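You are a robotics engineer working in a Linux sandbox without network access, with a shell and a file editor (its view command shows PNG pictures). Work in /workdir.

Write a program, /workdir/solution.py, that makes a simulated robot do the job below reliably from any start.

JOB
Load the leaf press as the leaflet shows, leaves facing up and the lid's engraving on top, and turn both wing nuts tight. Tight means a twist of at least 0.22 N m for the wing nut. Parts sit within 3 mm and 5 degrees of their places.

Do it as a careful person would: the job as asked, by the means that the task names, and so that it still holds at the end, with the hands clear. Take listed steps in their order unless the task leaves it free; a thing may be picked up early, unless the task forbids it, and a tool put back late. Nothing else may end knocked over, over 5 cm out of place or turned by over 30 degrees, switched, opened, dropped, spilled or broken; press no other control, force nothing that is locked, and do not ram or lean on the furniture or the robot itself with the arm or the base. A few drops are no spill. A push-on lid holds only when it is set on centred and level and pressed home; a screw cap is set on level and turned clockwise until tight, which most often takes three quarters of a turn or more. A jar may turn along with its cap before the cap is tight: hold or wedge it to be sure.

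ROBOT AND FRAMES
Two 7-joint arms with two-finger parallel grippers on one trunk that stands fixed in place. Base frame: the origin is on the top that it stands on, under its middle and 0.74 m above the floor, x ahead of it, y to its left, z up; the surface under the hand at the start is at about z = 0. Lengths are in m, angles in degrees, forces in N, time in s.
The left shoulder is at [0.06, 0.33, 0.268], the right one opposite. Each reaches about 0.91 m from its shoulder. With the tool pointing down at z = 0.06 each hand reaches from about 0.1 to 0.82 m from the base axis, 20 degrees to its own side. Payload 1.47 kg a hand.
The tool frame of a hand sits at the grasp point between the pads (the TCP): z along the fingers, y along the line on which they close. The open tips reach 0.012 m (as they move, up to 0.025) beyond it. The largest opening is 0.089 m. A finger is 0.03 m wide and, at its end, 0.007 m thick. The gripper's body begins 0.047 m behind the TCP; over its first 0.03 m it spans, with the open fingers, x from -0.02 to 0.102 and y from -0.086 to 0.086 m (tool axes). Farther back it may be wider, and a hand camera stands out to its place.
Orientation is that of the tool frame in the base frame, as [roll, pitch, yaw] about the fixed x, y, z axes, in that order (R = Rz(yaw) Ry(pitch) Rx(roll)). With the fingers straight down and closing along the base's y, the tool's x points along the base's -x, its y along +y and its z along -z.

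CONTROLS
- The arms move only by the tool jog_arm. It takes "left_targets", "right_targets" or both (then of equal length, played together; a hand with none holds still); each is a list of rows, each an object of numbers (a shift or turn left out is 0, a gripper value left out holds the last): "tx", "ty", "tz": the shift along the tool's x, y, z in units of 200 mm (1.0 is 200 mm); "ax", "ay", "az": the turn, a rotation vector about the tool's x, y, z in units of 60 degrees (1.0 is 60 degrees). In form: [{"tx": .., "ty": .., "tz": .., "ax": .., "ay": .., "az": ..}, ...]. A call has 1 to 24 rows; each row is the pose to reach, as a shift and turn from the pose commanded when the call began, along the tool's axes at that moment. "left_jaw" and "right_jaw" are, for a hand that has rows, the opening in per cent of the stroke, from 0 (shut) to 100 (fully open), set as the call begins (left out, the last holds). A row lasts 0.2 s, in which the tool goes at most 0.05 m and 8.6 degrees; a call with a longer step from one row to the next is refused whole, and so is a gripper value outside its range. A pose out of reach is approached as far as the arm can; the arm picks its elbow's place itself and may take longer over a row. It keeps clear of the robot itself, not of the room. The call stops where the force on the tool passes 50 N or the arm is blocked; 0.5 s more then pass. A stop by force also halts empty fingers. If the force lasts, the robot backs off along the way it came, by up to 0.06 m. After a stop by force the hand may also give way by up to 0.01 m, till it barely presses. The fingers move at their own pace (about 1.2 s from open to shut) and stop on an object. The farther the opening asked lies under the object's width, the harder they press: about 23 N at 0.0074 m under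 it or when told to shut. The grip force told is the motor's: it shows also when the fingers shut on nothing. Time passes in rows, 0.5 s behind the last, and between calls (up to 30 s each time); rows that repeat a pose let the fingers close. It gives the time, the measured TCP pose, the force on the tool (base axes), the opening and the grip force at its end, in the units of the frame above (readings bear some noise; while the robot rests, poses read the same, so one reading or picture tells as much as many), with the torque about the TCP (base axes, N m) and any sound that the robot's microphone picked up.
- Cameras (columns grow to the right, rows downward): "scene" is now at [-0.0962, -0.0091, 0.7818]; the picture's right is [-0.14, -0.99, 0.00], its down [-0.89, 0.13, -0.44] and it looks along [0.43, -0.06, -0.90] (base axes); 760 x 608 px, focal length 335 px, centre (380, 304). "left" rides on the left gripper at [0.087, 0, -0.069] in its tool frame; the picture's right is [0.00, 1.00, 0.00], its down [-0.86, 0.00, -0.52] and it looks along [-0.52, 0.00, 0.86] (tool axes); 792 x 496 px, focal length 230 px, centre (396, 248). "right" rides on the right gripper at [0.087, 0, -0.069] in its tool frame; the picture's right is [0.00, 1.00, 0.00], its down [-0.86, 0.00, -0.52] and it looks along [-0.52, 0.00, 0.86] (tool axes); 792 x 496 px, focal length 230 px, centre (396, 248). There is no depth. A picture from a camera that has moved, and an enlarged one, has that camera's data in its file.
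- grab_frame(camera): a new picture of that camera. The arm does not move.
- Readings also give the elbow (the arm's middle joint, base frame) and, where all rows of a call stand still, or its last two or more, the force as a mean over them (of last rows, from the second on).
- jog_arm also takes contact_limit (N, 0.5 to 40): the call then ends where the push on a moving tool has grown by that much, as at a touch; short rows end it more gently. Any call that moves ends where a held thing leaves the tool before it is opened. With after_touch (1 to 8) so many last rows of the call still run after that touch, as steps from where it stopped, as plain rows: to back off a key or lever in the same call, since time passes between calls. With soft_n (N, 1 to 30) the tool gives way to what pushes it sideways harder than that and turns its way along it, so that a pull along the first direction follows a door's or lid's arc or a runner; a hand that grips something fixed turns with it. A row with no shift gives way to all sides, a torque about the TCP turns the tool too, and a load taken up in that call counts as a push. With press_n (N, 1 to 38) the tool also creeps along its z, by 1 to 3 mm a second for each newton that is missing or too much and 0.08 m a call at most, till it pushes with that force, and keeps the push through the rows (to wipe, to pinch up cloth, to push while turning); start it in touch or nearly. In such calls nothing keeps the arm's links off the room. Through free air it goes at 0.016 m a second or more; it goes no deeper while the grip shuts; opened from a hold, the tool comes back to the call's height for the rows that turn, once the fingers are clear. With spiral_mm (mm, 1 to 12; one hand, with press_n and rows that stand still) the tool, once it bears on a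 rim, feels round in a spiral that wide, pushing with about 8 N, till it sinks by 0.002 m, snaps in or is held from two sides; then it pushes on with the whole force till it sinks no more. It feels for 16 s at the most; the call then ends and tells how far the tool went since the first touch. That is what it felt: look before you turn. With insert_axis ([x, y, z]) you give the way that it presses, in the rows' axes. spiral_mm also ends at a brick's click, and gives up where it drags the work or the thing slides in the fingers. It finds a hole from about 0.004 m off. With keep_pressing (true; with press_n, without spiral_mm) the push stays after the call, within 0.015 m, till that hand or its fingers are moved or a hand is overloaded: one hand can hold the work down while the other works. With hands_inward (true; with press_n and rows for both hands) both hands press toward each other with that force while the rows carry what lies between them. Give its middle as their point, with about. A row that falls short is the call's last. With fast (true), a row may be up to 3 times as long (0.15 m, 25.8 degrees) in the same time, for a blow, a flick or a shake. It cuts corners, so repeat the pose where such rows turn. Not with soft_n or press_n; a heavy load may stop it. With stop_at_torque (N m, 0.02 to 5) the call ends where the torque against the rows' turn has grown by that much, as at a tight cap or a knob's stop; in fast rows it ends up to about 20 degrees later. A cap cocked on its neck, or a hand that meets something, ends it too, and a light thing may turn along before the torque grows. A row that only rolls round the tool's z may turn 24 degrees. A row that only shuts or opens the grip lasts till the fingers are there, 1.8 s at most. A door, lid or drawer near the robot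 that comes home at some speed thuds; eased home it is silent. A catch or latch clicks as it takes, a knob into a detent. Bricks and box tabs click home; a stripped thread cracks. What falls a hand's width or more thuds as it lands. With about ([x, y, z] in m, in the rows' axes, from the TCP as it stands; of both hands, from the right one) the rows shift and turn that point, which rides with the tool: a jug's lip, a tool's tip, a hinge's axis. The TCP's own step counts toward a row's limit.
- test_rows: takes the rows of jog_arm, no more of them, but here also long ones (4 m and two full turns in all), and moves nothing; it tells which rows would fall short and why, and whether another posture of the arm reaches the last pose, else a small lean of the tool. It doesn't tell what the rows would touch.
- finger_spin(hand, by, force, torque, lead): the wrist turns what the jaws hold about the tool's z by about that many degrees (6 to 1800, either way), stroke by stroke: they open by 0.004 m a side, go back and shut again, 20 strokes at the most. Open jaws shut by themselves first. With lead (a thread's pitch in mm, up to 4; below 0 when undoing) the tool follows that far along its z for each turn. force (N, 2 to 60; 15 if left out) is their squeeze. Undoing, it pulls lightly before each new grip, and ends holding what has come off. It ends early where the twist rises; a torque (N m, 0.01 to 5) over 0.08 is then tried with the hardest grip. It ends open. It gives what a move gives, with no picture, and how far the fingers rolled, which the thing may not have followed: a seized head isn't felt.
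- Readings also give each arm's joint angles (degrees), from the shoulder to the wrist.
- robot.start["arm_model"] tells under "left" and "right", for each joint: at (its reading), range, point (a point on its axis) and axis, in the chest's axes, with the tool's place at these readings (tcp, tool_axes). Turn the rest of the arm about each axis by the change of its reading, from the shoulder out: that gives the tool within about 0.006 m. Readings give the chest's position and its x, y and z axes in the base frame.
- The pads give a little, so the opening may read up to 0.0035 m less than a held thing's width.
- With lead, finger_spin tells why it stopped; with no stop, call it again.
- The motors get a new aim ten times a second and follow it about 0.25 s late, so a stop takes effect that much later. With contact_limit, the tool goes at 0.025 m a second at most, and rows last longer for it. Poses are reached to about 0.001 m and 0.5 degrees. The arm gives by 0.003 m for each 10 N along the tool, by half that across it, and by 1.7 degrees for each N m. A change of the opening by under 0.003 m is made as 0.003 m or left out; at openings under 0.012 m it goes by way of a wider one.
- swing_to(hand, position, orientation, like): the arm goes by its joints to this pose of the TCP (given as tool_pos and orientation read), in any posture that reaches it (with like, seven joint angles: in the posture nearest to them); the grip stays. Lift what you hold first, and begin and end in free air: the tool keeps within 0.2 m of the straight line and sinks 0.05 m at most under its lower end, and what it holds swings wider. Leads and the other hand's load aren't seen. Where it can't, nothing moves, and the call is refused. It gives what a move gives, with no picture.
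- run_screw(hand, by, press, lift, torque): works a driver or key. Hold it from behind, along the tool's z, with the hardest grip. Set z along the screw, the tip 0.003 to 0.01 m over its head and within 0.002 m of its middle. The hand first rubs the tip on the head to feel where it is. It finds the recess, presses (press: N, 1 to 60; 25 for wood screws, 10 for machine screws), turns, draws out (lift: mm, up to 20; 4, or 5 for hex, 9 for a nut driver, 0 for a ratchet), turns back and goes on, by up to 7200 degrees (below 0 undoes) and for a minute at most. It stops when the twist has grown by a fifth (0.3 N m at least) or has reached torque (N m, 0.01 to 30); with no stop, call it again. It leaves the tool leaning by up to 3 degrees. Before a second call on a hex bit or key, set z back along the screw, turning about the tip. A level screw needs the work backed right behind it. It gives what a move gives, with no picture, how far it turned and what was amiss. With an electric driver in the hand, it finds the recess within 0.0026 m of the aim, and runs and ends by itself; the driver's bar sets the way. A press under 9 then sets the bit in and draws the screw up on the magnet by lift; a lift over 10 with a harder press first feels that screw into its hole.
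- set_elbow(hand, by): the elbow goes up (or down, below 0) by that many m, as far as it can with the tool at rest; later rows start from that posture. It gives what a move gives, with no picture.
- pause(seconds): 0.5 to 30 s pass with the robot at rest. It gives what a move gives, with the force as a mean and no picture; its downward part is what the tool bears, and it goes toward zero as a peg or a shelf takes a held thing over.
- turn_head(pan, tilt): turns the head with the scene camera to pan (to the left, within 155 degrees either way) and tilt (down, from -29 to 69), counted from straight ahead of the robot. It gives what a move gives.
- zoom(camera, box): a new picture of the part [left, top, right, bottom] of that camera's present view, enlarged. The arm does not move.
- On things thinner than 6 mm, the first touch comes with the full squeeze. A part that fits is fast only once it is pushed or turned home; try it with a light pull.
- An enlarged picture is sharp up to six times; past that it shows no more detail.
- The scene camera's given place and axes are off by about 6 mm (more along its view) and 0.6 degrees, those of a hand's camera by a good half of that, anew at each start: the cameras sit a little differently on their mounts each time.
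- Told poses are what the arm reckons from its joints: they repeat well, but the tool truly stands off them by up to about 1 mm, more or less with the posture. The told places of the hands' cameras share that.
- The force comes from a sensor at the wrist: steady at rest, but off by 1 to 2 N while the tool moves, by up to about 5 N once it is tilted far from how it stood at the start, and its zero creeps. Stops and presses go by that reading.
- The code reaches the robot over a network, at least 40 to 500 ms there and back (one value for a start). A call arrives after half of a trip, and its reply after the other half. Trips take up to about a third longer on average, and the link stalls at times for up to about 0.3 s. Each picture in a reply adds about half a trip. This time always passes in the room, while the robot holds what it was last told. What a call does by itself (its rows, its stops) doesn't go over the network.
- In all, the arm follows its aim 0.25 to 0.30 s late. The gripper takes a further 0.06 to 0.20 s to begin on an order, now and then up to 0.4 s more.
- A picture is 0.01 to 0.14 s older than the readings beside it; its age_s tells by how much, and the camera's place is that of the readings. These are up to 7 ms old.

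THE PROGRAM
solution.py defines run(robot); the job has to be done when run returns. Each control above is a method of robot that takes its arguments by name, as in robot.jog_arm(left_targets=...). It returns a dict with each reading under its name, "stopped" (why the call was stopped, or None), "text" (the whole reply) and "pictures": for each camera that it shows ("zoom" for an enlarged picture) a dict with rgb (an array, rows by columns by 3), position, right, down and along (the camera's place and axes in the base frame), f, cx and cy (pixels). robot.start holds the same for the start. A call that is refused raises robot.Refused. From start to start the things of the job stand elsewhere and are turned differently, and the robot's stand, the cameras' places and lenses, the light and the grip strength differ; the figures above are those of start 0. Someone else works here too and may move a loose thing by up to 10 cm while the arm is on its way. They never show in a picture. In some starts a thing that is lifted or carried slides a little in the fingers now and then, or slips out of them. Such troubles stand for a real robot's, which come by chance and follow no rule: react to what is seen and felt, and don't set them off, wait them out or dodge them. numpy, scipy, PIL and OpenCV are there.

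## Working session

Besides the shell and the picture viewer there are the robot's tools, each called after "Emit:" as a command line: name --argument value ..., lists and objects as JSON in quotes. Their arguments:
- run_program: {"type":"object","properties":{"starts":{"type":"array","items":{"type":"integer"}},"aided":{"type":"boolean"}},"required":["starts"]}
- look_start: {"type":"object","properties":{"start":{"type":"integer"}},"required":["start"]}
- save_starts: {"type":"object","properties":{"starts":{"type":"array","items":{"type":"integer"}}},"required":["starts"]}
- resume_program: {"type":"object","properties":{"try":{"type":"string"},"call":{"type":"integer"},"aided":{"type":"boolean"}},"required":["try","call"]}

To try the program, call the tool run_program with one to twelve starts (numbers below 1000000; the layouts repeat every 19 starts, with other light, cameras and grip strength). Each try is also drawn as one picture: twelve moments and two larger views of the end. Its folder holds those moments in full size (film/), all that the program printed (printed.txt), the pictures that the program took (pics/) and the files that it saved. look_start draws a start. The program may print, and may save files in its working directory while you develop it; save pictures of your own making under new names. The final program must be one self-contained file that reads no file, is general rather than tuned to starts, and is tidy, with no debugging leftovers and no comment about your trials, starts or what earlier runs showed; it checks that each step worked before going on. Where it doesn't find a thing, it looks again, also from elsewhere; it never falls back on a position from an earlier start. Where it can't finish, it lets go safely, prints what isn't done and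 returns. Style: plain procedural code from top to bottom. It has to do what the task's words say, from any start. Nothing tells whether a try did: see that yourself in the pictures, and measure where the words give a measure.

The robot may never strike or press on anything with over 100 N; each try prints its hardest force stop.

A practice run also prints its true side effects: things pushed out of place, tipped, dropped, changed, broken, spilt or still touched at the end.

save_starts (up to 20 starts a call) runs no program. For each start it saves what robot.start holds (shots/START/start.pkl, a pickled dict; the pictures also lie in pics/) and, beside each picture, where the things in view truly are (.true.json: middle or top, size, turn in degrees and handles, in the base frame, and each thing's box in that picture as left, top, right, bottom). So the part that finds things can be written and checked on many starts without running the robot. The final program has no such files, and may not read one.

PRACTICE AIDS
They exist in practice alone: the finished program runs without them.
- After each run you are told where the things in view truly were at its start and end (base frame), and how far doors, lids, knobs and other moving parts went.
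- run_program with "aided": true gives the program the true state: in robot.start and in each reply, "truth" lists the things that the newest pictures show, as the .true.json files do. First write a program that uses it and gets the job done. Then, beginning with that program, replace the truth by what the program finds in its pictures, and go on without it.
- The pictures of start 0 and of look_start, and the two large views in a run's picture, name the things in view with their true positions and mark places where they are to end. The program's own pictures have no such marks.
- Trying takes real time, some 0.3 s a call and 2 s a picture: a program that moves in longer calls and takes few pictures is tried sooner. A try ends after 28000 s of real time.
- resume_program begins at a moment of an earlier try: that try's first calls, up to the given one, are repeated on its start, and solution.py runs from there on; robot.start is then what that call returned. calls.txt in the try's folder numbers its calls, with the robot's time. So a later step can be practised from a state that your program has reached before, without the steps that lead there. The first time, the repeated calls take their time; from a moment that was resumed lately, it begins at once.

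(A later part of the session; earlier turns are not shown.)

```bash
cd /workdir/my; ls; wc -l parts/*; cat dev.py; cat build.sh
```

```text
ba.py
ba2.py
boards.pkl
build.sh
collect.py
dev.py
fn.sh
geo.py
k2.py
kin.py
ld.py
leaflet.png
lib0.py
m.png
m2.png
mont.py
mount.py
mounts.pkl
off.py
off2.py
parts
parts_017
scenes0.png
scenes1.png
scenes2.png
scenes3.png
t1.py
t2.py
t20.py
t21.py
t22.py
t23.py
t3.py
t4.py
t5.py
t6.py
t7.py
t8.py
t9.py
tab.py
   61 parts/a_head.py
   57 parts/b_pics.py
   94 parts/c_plates.py
  102 parts/d_edges.py
  102 parts/e_nuts.py
   49 parts/f_round.py
  288 parts/g_move.py
  263 parts/h_stock.py
  237 parts/i_handle.py
  431 parts/j_job.py
 1684 total


# ======== development wrapper (not part of the program)
import pickle as _pk, time as _t, traceback as _tb
_L=open('trace.txt','w',buffering=1); _P=[]; _TR={}; _D=[0]; _N=[0]; _NOW=[0]
np.set_printoptions(precision=4,suppress=True,linewidth=200)
def _w(*a): _L.write(f"{_N[0]:4d} {_NOW[0]:6.1f} "+'  '*_D[0]+' '.join(map(str,a))+'\n')
_C=open('calls2.txt','w',buffering=1)
class _Proxy:
    def __init__(s,r): s._r=r; s.start=r.start; s.Refused=r.Refused
    def __getattr__(s,n):
        def f(**k):
            _N[0]+=1
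            try: r=getattr(s._r,n)(**k)
            except s._r.Refused as e: _w('REFUSED',n,e); raise
            _NOW[0]=r.get('time',_NOW[0])
            h=k.get('hand') or k.get('camera') or ('right' if 'right_targets' in k else 'left')
            if n in('grab_frame','zoom'):
                c=dict(list(r['pictures'].values())[0]); c['png']=cv2.imencode('.jpg',c.pop('rgb'),[1,96])[1]; c['tag']=h+':'+n; c['call']=_N[0]
                c['S']={k:v for k,v in state.items() if k.startswith(('left_','right_'))}; c['truth']=r.get('truth'); c['gain']=state['gain'][h].copy(); c['mount']=state['mount'][h].copy(); c['camera']=state['camera'][h]; c['tw']=state.get('table_warmth'); _P.append(c)
                if r.get('truth'): _TR['now']=r['truth']
            elif n=='test_rows': _C.write(f"{_N[0]} test {h} {r['text'][:200]}\n")
            else:
                snd=[l for l in r['text'].split('\n') if 'sound' in l or 'heard' in l]
                _C.write(f"{_N[0]} {r['time']} {n} {h} n{len(k.get(h+'_targets',[]))} { {a:b for a,b in k.items() if 'targets' not in a and n=='jog_arm'} } {np.round(np.array(r[h+'_tool_pos'])*1e3,1).tolist()} {r[h+'_orientation']} F{r[h+'_ft_force']} T{r[h+'_wrist_torque'][2]} o{r[h+'_opening']} g{r[h+'_gripper_force']} J{np.round(r[h+'_joint angles']).astype(int).tolist()} {r['stopped'] or ''} {snd or ''}\n")
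                if snd: _w('SOUND',snd)
                if r['stopped'] and 'contact_limit' not in k: _w('STOP',r['stopped'])
            return r
        return f
_NM={'base':'press base','nut':'wing nut','washer':'washer','lid':'lid','felt':'felt','red':'red leaf blotter','green':'green leaf blotter','yellow':'yellow leaf blotter'}
def _err(t):
    T=[u for u in _TR.get('now',[]) if _NM[t['kind']] in u['name']]
    s=f"{t['kind']} {np.round(t['at']*1e3,1)} yaw {heading(t['axes'][:,0]):.1f} lean {lean_of(t):.1f}"
    if not T: return s
    u=min(T,key=lambda u:np.hypot(*(u['centre'][:2]-t['at'][:2])))
    return s+f" | err {np.round((t['at']-u['centre'])[:2]*1e3,1)} yaw {wrap(heading(t['axes'][:,0])-u['yaw'],180):.1f} tilt {u['tilt']} z {u['foot_top_z']}"
def _hook(name,post=None,enter=True):
    f=globals()[name]
    def g(*a,**k):
        short=[x if isinstance(x,(str,int)) else x.get('kind','') if isinstance(x,dict) else '' for x in a]
        if enter: _w('>',name,*[x for x in short if x!=''])
        _D[0]+=enter
        try: r=f(*a,**k)
        except Trouble as e:
            if not getattr(e,'told',0): _w('!!',name,e); e.told=1
            raise
        finally: _D[0]-=enter
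        if post: 
            x=post(r,*a)
            if x: _w('=',name,x)
        return r
    globals()[name]=g
for _n in 'prepare load_layer load_washer load_nut move_press move_nut stand_up start_nut run_down recover'.split(): _hook(_n)
_hook('examine',lambda r,h,t:h[0]+' '+_err(t),False)
_hook('calibrate',lambda r,*a:f"q {r:.2f} {np.round(state['mount'][a[0][0]['hand']][:3]*1e3,1)} mad {state['dbg'][1]*1e3:.2f}",False)
_hook('find_bolt',lambda r,v,near,h:f"{None if r is None else np.round((r-near)[:2]*1e3,2)} s {state['dbg']:.2f}",False)
_hook('fit_nut',lambda r,*a:f"score {r['score']:.0f} "+_err(r),False)
_hook('find_leaflet',lambda r,*a:f"{r['at']} {heading(r['axes'][:,0]):.1f} board {state['board']['at']} {heading(state['board']['axes'][:,0]):.1f}",False)
_hook('sightings',lambda r,v,k:k+' '+' '.join(f"{np.round(t['at']*1e3).astype(int).tolist()}:{t['score']:.2f}" for t in r[:5]),False)
_hook('measure_held_plate',lambda r,*a:f"{np.round(state['held']['at']*1e3,2)} {np.round(Rotation.from_matrix(state['held']['axes']@turn('y',180)).as_euler('xyz',degrees=True),2)}",False)
_hook('pick',lambda r,h,t,g:f"{h[0]} {t['kind']} {np.round(state['held']['at']*1e3,1)} yaw {yaw_of(tool(h)):.0f} lean {180-lean_of(tool(h)):.0f} o {state[h+'_opening']} g {state[h+'_gripper_force']}",False)
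_hook('slip_over_bolts',lambda r,h,p:f"at {np.round((held_thing()['at']-p['at'])*1e3,1)}",False)
_hook('low_carry',lambda r,*a:f"{r:.3f}",False)
_hook('washer_in_view',lambda r,h,p:f"{None if r is None else np.round((r['at']-p)*1e3,1)}",False)
_hook('support',lambda r,*a:f'{r:.2f}',False)
_fo=fit_outline
def fit_outline(*a,**k):
    r=_fo(*a,**k); _C.write(f"   fit {np.round(r['at']*1e3,1)} lean {lean_of(r):.1f} sup {r['support']:.2f}\n"); return r
_persist=persist
def persist(step,*a):
    _pk.dump({k:v for k,v in state.items() if k not in('robot','pictures','dbg')},open(f'state_{_N[0]}.pkl','wb'))
    return _persist(step,*a)
_run=run
def run(robot):
    t0=_t.time()
    try: (globals().get('_main') or _run)(_Proxy(robot))
    except BaseException: _w(_tb.format_exc()); raise
    finally: _w('END real',round(_t.time()-t0),'cpu',round(_t.process_time())); _pk.dump(_P,open('log.pkl','wb'))
#!/bin/bash
cd /workdir/my; cat parts/*.py > ../solution.py
for f in "$@"; do cat $f >> ../solution.py; done
python -m pyflakes ../solution.py 2>/dev/null; python -c "import ast;ast.parse(open('/workdir/solution.py').read())"; wc -l ../solution.py
```

```bash
cd /workdir/my/parts; cat a_head.py b_pics.py c_plates.py
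```

```text
"""Load the leaf press as its leaflet shows and turn both wing nuts tight."""
import cv2
import numpy as np
from scipy.ndimage import gaussian_filter, gaussian_filter1d, maximum_filter
from scipy.optimize import least_squares
from scipy.spatial import KDTree
from scipy.spatial.transform import Rotation

LAYERS = ["felt", "red", "yellow", "green", "felt", "lid"]
THICK = {"base": 0.015, "felt": 0.006, "red": 0.005, "yellow": 0.005, "green": 0.005, "lid": 0.012}
LENGTH, WIDTH = 0.180, 0.054
BOLT_SPACING, BOLT_HEIGHT = 0.140, 0.064
BOARD_LENGTH, BOARD_WIDTH, BOARD_TOP, RISER_TOP = 0.615, 0.300, 0.009, 0.021
WASHER_SIZE, WASHER_THICK = 0.022, 0.004
NUT_SPAN, NUT_HEIGHT, HUB_RADIUS, HUB_HEIGHT = 0.0356, 0.019, 0.00665, 0.0094
NUT_LEANS = (0, 90, 117)  # how a nut rests: upright, on the side of its hub, or on its hub's rim and both wings
WING = np.array([(5.6, 2.6), (12, 4.3), (17.5, 10.9), (17.8, 12.2), (17.2, 17.2), (15.6, 19), (12, 19), (5.6, 9.4)]) / 1000
SIDE = {"left": 1, "right": -1}
SHOULDER = {"left": np.array([0.06, 0.33]), "right": np.array([0.06, -0.33])}
FULL_OPENING, CARRY_HEIGHT = 0.089, 0.13
NUT_GRIP_HEIGHT = 0.0272  # of the TCP over an upright nut's middle: the fingertips stay just above the hub
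NUT_OPENING = NUT_SPAN + 0.0105
PITCH, FREE_TURN = 0.001, 2160  # of the thread, and the degrees from the bolt's tip down to the washer
PRESS_DEPTH = 0.006  # aiming so far too low, the arm presses with about 20 N
SEATED, TIGHT = 0.15, 0.35  # N m
UP = np.array([0.0, 0.0, 1.0])

state = {}  # the robot, its newest readings and what has been measured


# ---------------------------------------------------------------- geometry

def turn(axes, angles):
    return Rotation.from_euler(axes, angles, degrees=True).as_matrix()


def heading(vector):
    return np.degrees(np.arctan2(vector[1], vector[0]))


def wrap(angle, period=360):
    return (angle + period / 2) % period - period / 2


def shifted(thing, step):
    """The thing shifted by step[:3] and turned about its own place by step[3:6], in base axes."""
    return dict(thing, at=thing["at"] + step[:3], axes=Rotation.from_rotvec(step[3:6]).as_matrix() @ thing["axes"])


def from_local(thing, points):
    return thing["at"] + np.asarray(points) @ thing["axes"].T


def to_local(thing, points):
    return (np.asarray(points) - thing["at"]) @ thing["axes"]


def tool(hand):
    return {"at": np.array(state[hand + "_tool_pos"]), "axes": turn("xyz", state[hand + "_orientation"])}


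# ---------------------------------------------------------------- pictures

def make_view(hand, picture):
    """A white-balanced picture with the camera's told place; state["mount"] holds the correction to that."""
    rgb = (picture["rgb"] * state["gain"][hand]).astype(np.float32)
    return {"rgb": rgb, "hand": hand, "f": picture["f"], "centre": np.array([picture["cx"], picture["cy"]]),
            "told_at": from_local(tool(hand), state["camera"][hand]),
            "told_axes": np.column_stack([picture["right"], picture["down"], picture["along"]])}


def camera(view, mount=None):
    mount = state["mount"][view["hand"]] if mount is None else mount
    return {"at": view["told_at"] + view["told_axes"] @ mount[:3],
            "axes": view["told_axes"] @ Rotation.from_rotvec(mount[3:]).as_matrix()}


def project(view, points, mount=None):
    local = to_local(camera(view, mount), points)
    return view["centre"] + view["f"] * local[..., :2] / np.maximum(local[..., 2:], 1e-3)


def sample(view, pixels, past_fingers=False):
    """Colours at a 2-D array of pixel places; NaN outside the picture and where the fingers may be in the way."""
    spots = np.clip(pixels - 0.5, -9, 9999).astype(np.float32)
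    colours = cv2.remap(view["rgb"], spots, None, cv2.INTER_LINEAR, borderValue=(np.nan,) * 3)
    if not past_fingers:
        colours[pixels[..., 1] - view["centre"][1] > 0.15 * view["f"]] = np.nan
    return colours


def grid(centre, half, step):
    """Level points round a centre, indexed [x, y]."""
    counts = np.round(np.broadcast_to(half, 2) / step).astype(int)
    x, y = np.meshgrid(*(np.arange(-n, n + 1) * step for n in counts), indexing="ij")
    return centre + np.stack([x, y, 0 * x], -1)


def top_view(views, points):
    """What the views show at a grid of points; later views lie over earlier ones."""
    picture = np.full(points.shape, np.nan, np.float32)
    for view in views:
        pixels = project(view, points)
        middle = np.array(points.shape[:2]) // 2
        shrink = np.linalg.norm(pixels[tuple(middle)] - pixels[tuple(middle + [0, 1])])
        if shrink > 1.2:
            view = dict(view, rgb=cv2.GaussianBlur(view["rgb"], (0, 0), 0.45 * min(shrink, 12)))
        colours = sample(view, pixels)
        picture = np.where(np.isfinite(colours), colours, picture)
    return picture


def peaks(score, spacing, floor, count):
    """Indices of the highest local maxima, best first."""
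    found = np.argwhere((score == maximum_filter(score, spacing)) & (score > floor))
    return [tuple(index) for index in found[np.argsort(-score[tuple(found.T)])][:count]]


# ---------------------------------------------------------------- the board and the plates: base, layers and lid

def ramp(value, low, high):
    return np.nan_to_num(np.clip((value - low) / (high - low), 0, 1))


def colour_masks(picture):
    """Soft masks of the colours that matter. The table, paler than the press, counts half as wood."""
    log = np.log(picture + 5)
    red, green, blue = np.moveaxis(log, -1, 0)
    masks = {"plain": ramp(np.ptp(log, axis=-1), 0.22, 0.12) * ramp(picture.max(-1), 45, 70),
             "teal": ramp(green - red, 0.1, 0.2) * ramp(blue - green, 0.3, 0.2) * ramp(blue - green, -0.2, -0.1),
             "red": ramp(red - green, 0.45, 0.6),
             "yellow": ramp(green - blue, 0.5, 0.7) * ramp(red - green, 0.0, 0.08),
             "green": ramp(green - blue, 0.15, 0.3) * ramp(green - red, 0.05, 0.15)}
    leaves = np.maximum.reduce([masks["red"], masks["yellow"], masks["green"]])
    masks["paper"] = np.maximum(masks["plain"], cv2.dilate(leaves, np.ones((3, 3))))
    warm = (ramp(red - blue, 0.1, 0.2) + ramp(red - blue - state["table_warmth"], 0.05, 0.13)) / 2
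    masks["wood"] = warm * (1 - leaves)
    return masks


def find_plates(views, centre, half):
    """The plates that lie about a centre, at about its height; of each kind the best match comes first."""
    step = 0.002
    points = grid(centre, half, step)
    picture = top_view(views, points)
    masks = dict(colour_masks(picture), light=np.nan_to_num(np.log(picture[..., 0] + 5)))
    shape, size = picture.shape[:2], int(np.hypot(*picture.shape[:2]))
    kinds = {"red": 0.4, "yellow": 0.4, "green": 0.4, "felt": 0.4, "lid": 0.2, "base": 0.17}
    best = {kind: np.zeros((2, *shape)) for kind in kinds}
    for yaw in range(0, 180, 3):
        warp = cv2.getRotationMatrix2D((shape[1] // 2, shape[0] // 2), -yaw, 1)
        warp[:, 2] += size // 2 - np.array(shape[::-1]) // 2
        turned = {name: cv2.warpAffine(mask.astype(np.float32), warp, (size, size)) for name, mask in masks.items()}

        def means(name, box, offsets, axis=0):
            mean = cv2.blur(turned[name], (round(box[1] / step) | 1, round(box[0] / step) | 1))
            return [np.roll(mean, round(offset / step), axis) for offset in offsets]

        def leaves(name):
            return means(name, (0.014, 0.014), (-0.026, 0.026))

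        def filled(name):
            inside = means(name, (0.032, 0.048), (-0.07, -0.035, 0, 0.035, 0.07))
            outside = means(name, (0.006, 0.05), (-0.098, 0.098)) + means(name, (0.17, 0.006), (-0.034, 0.034), 1)
            return np.min(inside, 0) - 0.5 * np.max(outside, 0) - 0.5 * np.mean(outside, 0)

        paper, wood = filled("paper"), filled("wood")
        face = np.min(means("light", (0.01, 0.04), (-0.056, 0.056)), 0)
        engraved = ramp(face - np.max(leaves("light"), 0), 0.1, 0.45)
        scores = {kind: paper * np.min(leaves(kind), 0) for kind in ("red", "yellow", "green")}
        scores.update(felt=paper * np.min(leaves("plain"), 0) * (face < np.log(185)),
                      lid=wood * engraved, base=wood * (1 - engraved))
        for kind, score in scores.items():
            score = cv2.warpAffine(score.astype(np.float32), warp, shape[::-1], flags=cv2.WARP_INVERSE_MAP | cv2.INTER_LINEAR)
            best[kind][1][score > best[kind][0]] = yaw
            best[kind][0] = np.maximum(best[kind][0], score)
    plates = []
    for kind, floor in kinds.items():
        score, yaw = best[kind]
        for index in peaks(gaussian_filter(score, 0.8), 21, floor, 4):
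            if not any(np.all(np.abs(to_local(other, points[index])[:2]) < (0.1, 0.02)) for other in plates):
                plates.append({"kind": kind, "at": points[index], "axes": turn("z", yaw[index]), "score": score[index]})
    return plates


def find_board(views):
    """The teal board, or None. What lies on it counts as board."""
    points = grid(np.array([0.3, -0.17, BOARD_TOP]), (0.26, 0.55), 0.002)
    teal = cv2.morphologyEx((colour_masks(top_view(views, points))["teal"] > 0.5).astype(np.uint8), cv2.MORPH_OPEN, np.ones((5, 5)))
    count, labels, stats, _ = cv2.connectedComponentsWithStats(teal)
    if count < 2:
        return None
    spots = points[labels == 1 + stats[1:, cv2.CC_STAT_AREA].argmax()]
    middle, size, yaw = cv2.minAreaRect(spots[:, :2].astype(np.float32))
    if abs(max(size) - BOARD_LENGTH) > 0.04 or abs(min(size) - BOARD_WIDTH) > 0.025:
        return None
    board = {"at": np.array([*middle, BOARD_TOP]), "axes": turn("z", wrap(yaw, 90))}
    return fit_level(views[:1], board, outline(BOARD_WIDTH, BOARD_LENGTH), (0.006, 0.004))


def balance_colours(view):
    """Takes the brightest patches on the table for white paper, and notes how warm the table then looks."""
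    picture = top_view([view], grid(np.array([0.3, -0.17, RISER_TOP]), (0.17, 0.5), 0.004)).reshape(-1, 3)
    picture = picture[np.isfinite(picture).all(1)]
    low, high = np.percentile(picture[:, 2], [94, 98])
    gain = 230 / np.median(picture[(picture[:, 2] >= low) & (picture[:, 2] <= high)], 0)
    state["gain"][view["hand"]] *= gain
    view["rgb"] *= gain
    warmth = np.log((picture[:, 0] * gain[0] + 5) / (picture[:, 2] * gain[2] + 5))
    state["table_warmth"] = np.median(warmth[warmth > 0.15])
```

```bash
cd /workdir/my/parts; cat d_edges.py e_nuts.py f_round.py
```

```text
# ---------------------------------------------------------------- fitting outlines to edges

def outline(length, width, holes=False):
    """Points on a rectangle's sides, and on the plates' holes, with their outward normals."""
    rows = []
    for side in (1, -1):
        rows += [(x, side * width / 2, 0, 0, side, 0) for x in np.linspace(0.01 - length / 2, length / 2 - 0.01, 41)]
        rows += [(side * length / 2, y, 0, side, 0, 0) for y in np.linspace(0.009 - width / 2, width / 2 - 0.009, 15)]
        for angle in np.radians(range(0, 360, 20)) if holes else ():
            x, y = np.cos(angle), np.sin(angle)
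            rows.append((side * BOLT_SPACING / 2 + 0.00375 * x, 0.00375 * y, 0, -x, -y, 0))
    return np.array(rows, float)


def find_edges(view, thing, shape, reach, mount=None, past_fingers=False):
    """Searches across each outline point for the place where the colour changes most."""
    points, normals = from_local(thing, shape[:, :3]), shape[:, 3:] @ thing["axes"].T
    tangents = np.cross(thing["axes"][:, 2], normals)
    offsets = np.linspace(-1.6 * reach, 1.6 * reach, 65)
    lines = points[:, None] + offsets[:, None] * normals[:, None]
    colours = np.mean([sample(view, project(view, lines + shift * tangents[:, None], mount), past_fingers)
                       for shift in (-0.0006, 0, 0.0006)], 0)
    pixels, along, across = (project(view, points + 1e-4 * way, mount) for way in (0, tangents, normals))
    direction = (along - pixels)[:, ::-1] * [1, -1]
    direction /= np.linalg.norm(direction, axis=1, keepdims=True) + 1e-9
    scale = np.sum((across - pixels) * direction, 1) * 1e4
    spread = np.clip(max(0.0003, 0.7 / np.median(np.abs(scale))) / (offsets[1] - offsets[0]), 1.5, 6)
    change = np.linalg.norm(gaussian_filter1d(colours, spread, 1, order=1), axis=2)[:, 11:-11] * spread * 2.5
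    good = np.isfinite(change).all(1)
    change = np.nan_to_num(change)
    best = change.argmax(1)
    good &= (best > 0) & (best < change.shape[1] - 1) & (change.max(1) > 12)
    before, peak, after = (change[good, best[good] + shift] for shift in (-1, 0, 1))
    found = offsets[11] + (best[good] + (after - before) / (4 * peak - 2 * before - 2 * after + 1e-9)) * (offsets[1] - offsets[0])
    side_shows = np.sum((camera(view, mount)["at"] - points) * normals, 1)[good] > 0
    return {"shape": shape[good], "weight": np.where(side_shows, 0.35, 1.0), "scale": scale[good], "direction": direction[good],
            "pixels": project(view, points[good] + found[:, None] * normals[good], mount)}


def edge_gaps(view, thing, edges, bloom, mount=None):
    """How far, in metres, the outline lies outside the edges found. Bright things look wider by bloom."""
    pixels = project(view, from_local(thing, edges["shape"][:, :3]), mount)
    return np.sum((pixels - edges["pixels"]) * edges["direction"], 1) / edges["scale"] + bloom


def tempered(gaps, tolerance):
    return np.sign(gaps) * np.sqrt(np.log1p((gaps / tolerance) ** 2))


def fit_outline(views, thing, shape, reaches, leeway, past_fingers=False):
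    """Moves a thing, within about its leeway in six coordinates, till its outline lies on the edges in the views."""
    leeway, step = np.r_[leeway, 0.0002], np.zeros(7)
    for reach in reaches:
        found = [find_edges(view, shifted(thing, step * leeway), shape, reach, None, past_fingers) for view in views]

        def gaps(step):
            moved = shifted(thing, step * leeway)
            return np.concatenate([edge_gaps(view, moved, edges, step[6] * leeway[6]) for view, edges in zip(views, found)])

        weight = np.concatenate([edges["weight"] for edges in found])
        step = least_squares(lambda step: np.r_[weight * tempered(gaps(step), reach / 8), step], step, diff_step=None).x
    return dict(shifted(thing, step * leeway), support=np.sum(np.abs(gaps(step)) < reach / 3) / len(shape) / len(views))


def fit_level(views, thing, shape, reaches):
    return fit_outline(views, thing, shape, reaches, (0.01, 0.01, 1e-7, 1e-7, 1e-7, 0.1))


def support(view, plate, shape, reach):
    """The share of a plate's sides or of its ends, whichever is less, at which the view has an edge."""
    edges = find_edges(view, plate, shape, reach)
    on_ends = edges["shape"][np.abs(edge_gaps(view, plate, edges, 0)) < reach / 2, 3] != 0
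    return min(np.sum(on_ends) / np.sum(shape[:, 3] != 0), np.sum(~on_ends) / np.sum(shape[:, 3] == 0))


def calibrate(views, plates):
    """Finds how a hand's camera truly sits on its mount from several views of plates at known heights."""
    hand, shape = views[0]["hand"], outline(LENGTH, WIDTH)
    leeway = np.r_[[0.008] * 3, [0.01] * 3, 0.0003, np.tile([0.02, 0.02, 0.1], len(plates))]
    step = np.zeros(len(leeway))

    def unpack(step):
        values = step * leeway
        moved = [shifted(plate, np.array([x, y, 0, 0, 0, yaw])) for plate, (x, y, yaw) in zip(plates, values[7:].reshape(-1, 3))]
        return values[:6], values[6], moved

    stages = [(count, reach) for count in range(1, len(views) + 1) for reach in (0.014 if count < 4 else 0.008, 0.005)]
    for count, reach in stages + [(len(views), 0.003), (len(views), 0.002)]:
        mount, _, moved = unpack(step)
        found = [(view, index, find_edges(view, plate, shape, reach, mount)) for view in views[:count] for index, plate in enumerate(moved)]
        weight = np.concatenate([edges["weight"] for _, _, edges in found])

        def gaps(step):
            mount, bloom, moved = unpack(step)
            return np.concatenate([edge_gaps(view, moved[index], edges, bloom, mount) for view, index, edges in found])

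        step = least_squares(lambda step: np.r_[weight * tempered(gaps(step), reach / 6), step], step, max_nfev=12).x
    state["mount"][hand] = unpack(step)[0]
    state["dbg"] = unpack(step), np.median(np.abs(gaps(step))), len(weight)
    return np.sum(np.abs(gaps(step)) < 0.0006) / len(shape) / len(plates) / len(views)


# ---------------------------------------------------------------- the wing nuts

def nut_surface():
    """Points of a wing nut about its middle (x along the wings, z toward their tips) with normals and areas."""
    rows, step = [], 0.0017
    for side in (1, -1):
        for x in np.arange(HUB_RADIUS + step / 2, NUT_SPAN / 2, step):
            for z in np.arange(step / 2, NUT_HEIGHT, step):
                if cv2.pointPolygonTest((WING * 1e3).astype(np.float32), (x * 1e3, z * 1e3), False) > 0:
                    rows += [(side * x, face * 0.0015, z, 0, face, 0, step ** 2) for face in (1, -1)]
        for start, end in zip(WING[:-1], WING[1:]):
            length = np.linalg.norm(end - start)
            count = int(length / 0.0025) + 1
            for x, z in start + np.outer((np.arange(count) + 0.5) / count, end - start):
                rows.append((side * x, 0, z, side * (end - start)[1] / length, 0, (start - end)[0] / length, 0.003 * length / count))
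    for angle in np.radians(range(9, 360, 18)):
        x, y, arc = np.cos(angle), np.sin(angle), np.radians(18)
        rows += [(HUB_RADIUS * x, HUB_RADIUS * y, part * HUB_HEIGHT, x, y, 0, HUB_RADIUS * arc * HUB_HEIGHT / 4) for part in (0.12, 0.37, 0.63, 0.88)]
        rows += [(r * x, r * y, z, 0, 0, way, r * arc * 0.0018) for r in (0.004, 0.0058) for z, way in ((0, -1), (HUB_HEIGHT, 1))]
    return (np.array(rows) - [0, 0, NUT_HEIGHT / 2, 0, 0, 0, 0]).astype(np.float32)


NUT = nut_surface()


def steel_mask(picture):
    """What is neither as warm as wood nor as cold as the board, like steel that mirrors the ceiling."""
    smooth = cv2.GaussianBlur(picture, (0, 0), 0.8)
    red, green, blue = np.moveaxis(np.log(smooth + 5), -1, 0)
    return (ramp(red - blue, 0.22, 0.08) * ramp(green - red, 0.23, 0.11) * ramp(smooth.max(-1), 40, 65)).astype(np.float32)


def small_things(mask, step):
    size = round(0.017 / step) | 1
    return cv2.morphologyEx(mask, cv2.MORPH_TOPHAT, cv2.getStructuringElement(cv2.MORPH_ELLIPSE, (size, size)))


def laid_flat(poses, lean, floor):
    """Poses (shift, rotation vector) changed as little as need be to rest on a floor, leaning so."""
    axes = Rotation.from_rotvec(poses[:, 3:]).as_matrix()
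    yaw = np.degrees(np.arctan2(axes[:, 1, 0], axes[:, 0, 0])) + 180 * (axes[:, 2, 1] < 0)
    height = floor - np.min(NUT[:, :3] @ turn("x", lean)[2])
    return np.c_[poses[:, :2], np.full(len(yaw), height), Rotation.from_euler("xz", np.c_[0 * yaw + lean, yaw], degrees=True).as_rotvec()]


def fit_nut(views, near, floors):
    """The pose of the nut near a place, resting between two floor heights, by a random search on close views."""
    step, half = 0.0005, 0.045
    points = grid(near, half, step)
    masks = [small_things(steel_mask(top_view([view], points)), step) for view in views]
    rays = [(near - camera(view)["at"]) / np.linalg.norm(near - camera(view)["at"]) for view in views]
    random = np.random.default_rng(0)

    def score(poses, blurred):
        axes = Rotation.from_rotvec(poses[:, 3:]).as_matrix().astype(np.float32)
        spots = axes @ NUT[:, :3].T + poses[:, :3, None].astype(np.float32)
        normals = axes @ NUT[:, 3:6].T
        total = 0
        for mask, ray in zip(blurred, np.float32(rays)):
            facing = -(ray @ normals)
            area = NUT[:, 6] * np.maximum(facing, 0) * np.clip((ray[2] + 2 * facing * normals[:, 2]) / 0.35, 0, 1)
            x, y = ((spots[:, axis] - spots[:, 2] * ray[axis] / ray[2] + half) / step for axis in (0, 1))
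            total = total + np.sum(area * (cv2.remap(mask, y, x, cv2.INTER_LINEAR) - 0.45), 1)
        lowest = spots[:, 2].min(1) + near[2]
        return total * 1e6 / len(views) - (np.abs(lowest - np.clip(lowest, *floors)) / 0.001) ** 2

    def search(poses, stages, lean=None, floor=None):
        for blur, spread, keep, copies in stages:
            poses = poses if lean is None else laid_flat(poses, lean, floor - near[2])
            scores = score(poses, [gaussian_filter(mask, blur) for mask in masks])
            best = poses[np.argsort(-scores)[:keep]]
            children = np.repeat(best, copies, 0)
            children[:, :3] += random.normal(0, 0.0015 * spread, (len(children), 3))
            jolt = Rotation.from_rotvec(random.normal(0, 0.2 * spread, (len(children), 3)))
            children[:, 3:] = (jolt * Rotation.from_rotvec(children[:, 3:])).as_rotvec()
            poses = np.r_[best, children]
        return {"kind": "nut", "at": near + best[0, :3], "axes": Rotation.from_rotvec(best[0, 3:]).as_matrix(), "score": scores.max()}

    blob = np.mean([gaussian_filter(mask, 0.004 / step) for mask in masks], 0)
    blob *= np.exp(-np.sum((points - near) ** 2, -1) / 0.04 ** 2)
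    middle = points[np.unravel_index(blob.argmax(), blob.shape)] - near
    poses = np.c_[middle + random.normal(0, (0.006, 0.006, 0.002), (6000, 3)), Rotation.random(6000, 0).as_rotvec()]
    stages = [(4, 1.0, 150, 8)] * 4 + [(2, 0.5, 80, 10)] * 5 + [(1, 0.25, 30, 12)] * 6 + [(0.6, 0.1, 10, 25)] * 5
    flat = max((search(poses[:1500], stages[2::2], lean, floor) for lean in NUT_LEANS for floor in set(floors)), key=lambda fit: fit["score"])
    free = search(poses, stages)
    return flat if flat["score"] > free["score"] - 12 else free


def find_wings(view, middle):
    """The heading of the wings of the upright nut with this middle, seen from above, or None."""
    step, scores = 0.0003, []
    points = grid(middle + UP * (NUT_HEIGHT / 2 - 0.001), 0.024, step)
    steel = steel_mask(top_view([view], points))
    for angle in range(180):
        spots = grid(np.zeros(3), (0.0175, 0.0036), (step * 2)) @ turn("z", angle).T
        x, y = (np.float32(spots[..., axis] / step + len(points) // 2) for axis in (0, 1))
        strip = cv2.remap(steel, y, x, cv2.INTER_LINEAR)
        ends = strip[:8].mean(0), strip[-8:].mean(0)
        scores.append(np.mean([end[4:-4].mean() - end[[0, -1]].mean() for end in ends]))
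    return int(np.argmax(gaussian_filter1d(scores, 2, mode="wrap"))) if max(scores) > 0.25 else None


# ---------------------------------------------------------------- bolts and washers

def ring_means(picture, step, inner, outer, offset=(0, 0), sectors=1):
    """For each place, the picture's means over the sectors of a ring round it."""
    count = int((outer + np.abs(offset).max()) / step) + 2
    x, y = (np.mgrid[-count:count + 1, -count:count + 1] * step - np.reshape(offset, (2, 1, 1)))
    radius, sector = np.hypot(x, y), np.floor(np.arctan2(y, x) / 2 / np.pi * sectors) % sectors
    ring = ramp(radius, inner - step / 2, inner + step / 2) * ramp(radius, outer + step / 2, outer - step / 2)
    kernels = [ring * (sector == index) for index in range(sectors)]
    return np.array([cv2.filter2D(picture, -1, (kernel / kernel.sum()).astype(np.float32)) for kernel in kernels])


def find_bolt(view, near, half):
    """A bolt's flat tip near a place, at that height: an even disc that stands out from the chamfer all round."""
    step = 0.00012
    points = grid(near, half + 0.004, step)
    light = np.nan_to_num(np.log(top_view([view], points).mean(2) + 20), nan=4.5).astype(np.float32)
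    inside = ring_means(light, step, 0.0012, 0.0019, sectors=12)
    outside = ring_means(light, step, 0.0021, 0.0026, sectors=12)
    middle = ring_means(light, step, -1, 0.0011)
    uneven = np.concatenate([inside, middle]).std(0)
    score = np.sqrt(np.abs(inside - outside) + 0.005).mean(0) ** 2 - 1.0 * uneven
    score[np.linalg.norm(points - near, axis=2) > half] = -1
    index = np.unravel_index(score.argmax(), score.shape)
    state["dbg"] = score[index]
    return points[index] if score[index] > 0.1 else None


def find_washers(views, centre, half):
    """The washers that lie about a centre, at about its height, best first."""
    step = 0.001 if np.max(half) > 0.05 else 0.0003
    points = grid(centre, half, step)
    steel = steel_mask(top_view(views, points))
    inside = ring_means(steel, step, 0.005, 0.0105, sectors=6)
    outside = ring_means(steel, step, 0.0118, 0.015, sectors=6)
    score = (inside - outside).mean(0) - 0.7 * (inside - outside).std(0)
    return [{"kind": "washer", "at": points[index], "axes": np.eye(3), "score": score[index]}
            for index in peaks(score, round(0.02 / step), 0.25, 6)]


def find_nut_spots(views, centre, half):
    """Places about a centre where a wing nut may lie, best first."""
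    points = grid(centre, half, 0.001)
    steel = small_things(steel_mask(top_view(views, points)), 0.001)
    steel = cv2.morphologyEx(steel, cv2.MORPH_OPEN, cv2.getStructuringElement(cv2.MORPH_ELLIPSE, (5, 5)))
    score = gaussian_filter(steel, 9) * 2 * np.pi * 81
    return [{"kind": "nut", "at": points[index], "axes": np.eye(3), "score": score[index]} for index in peaks(score, 21, 15, 40)]
```

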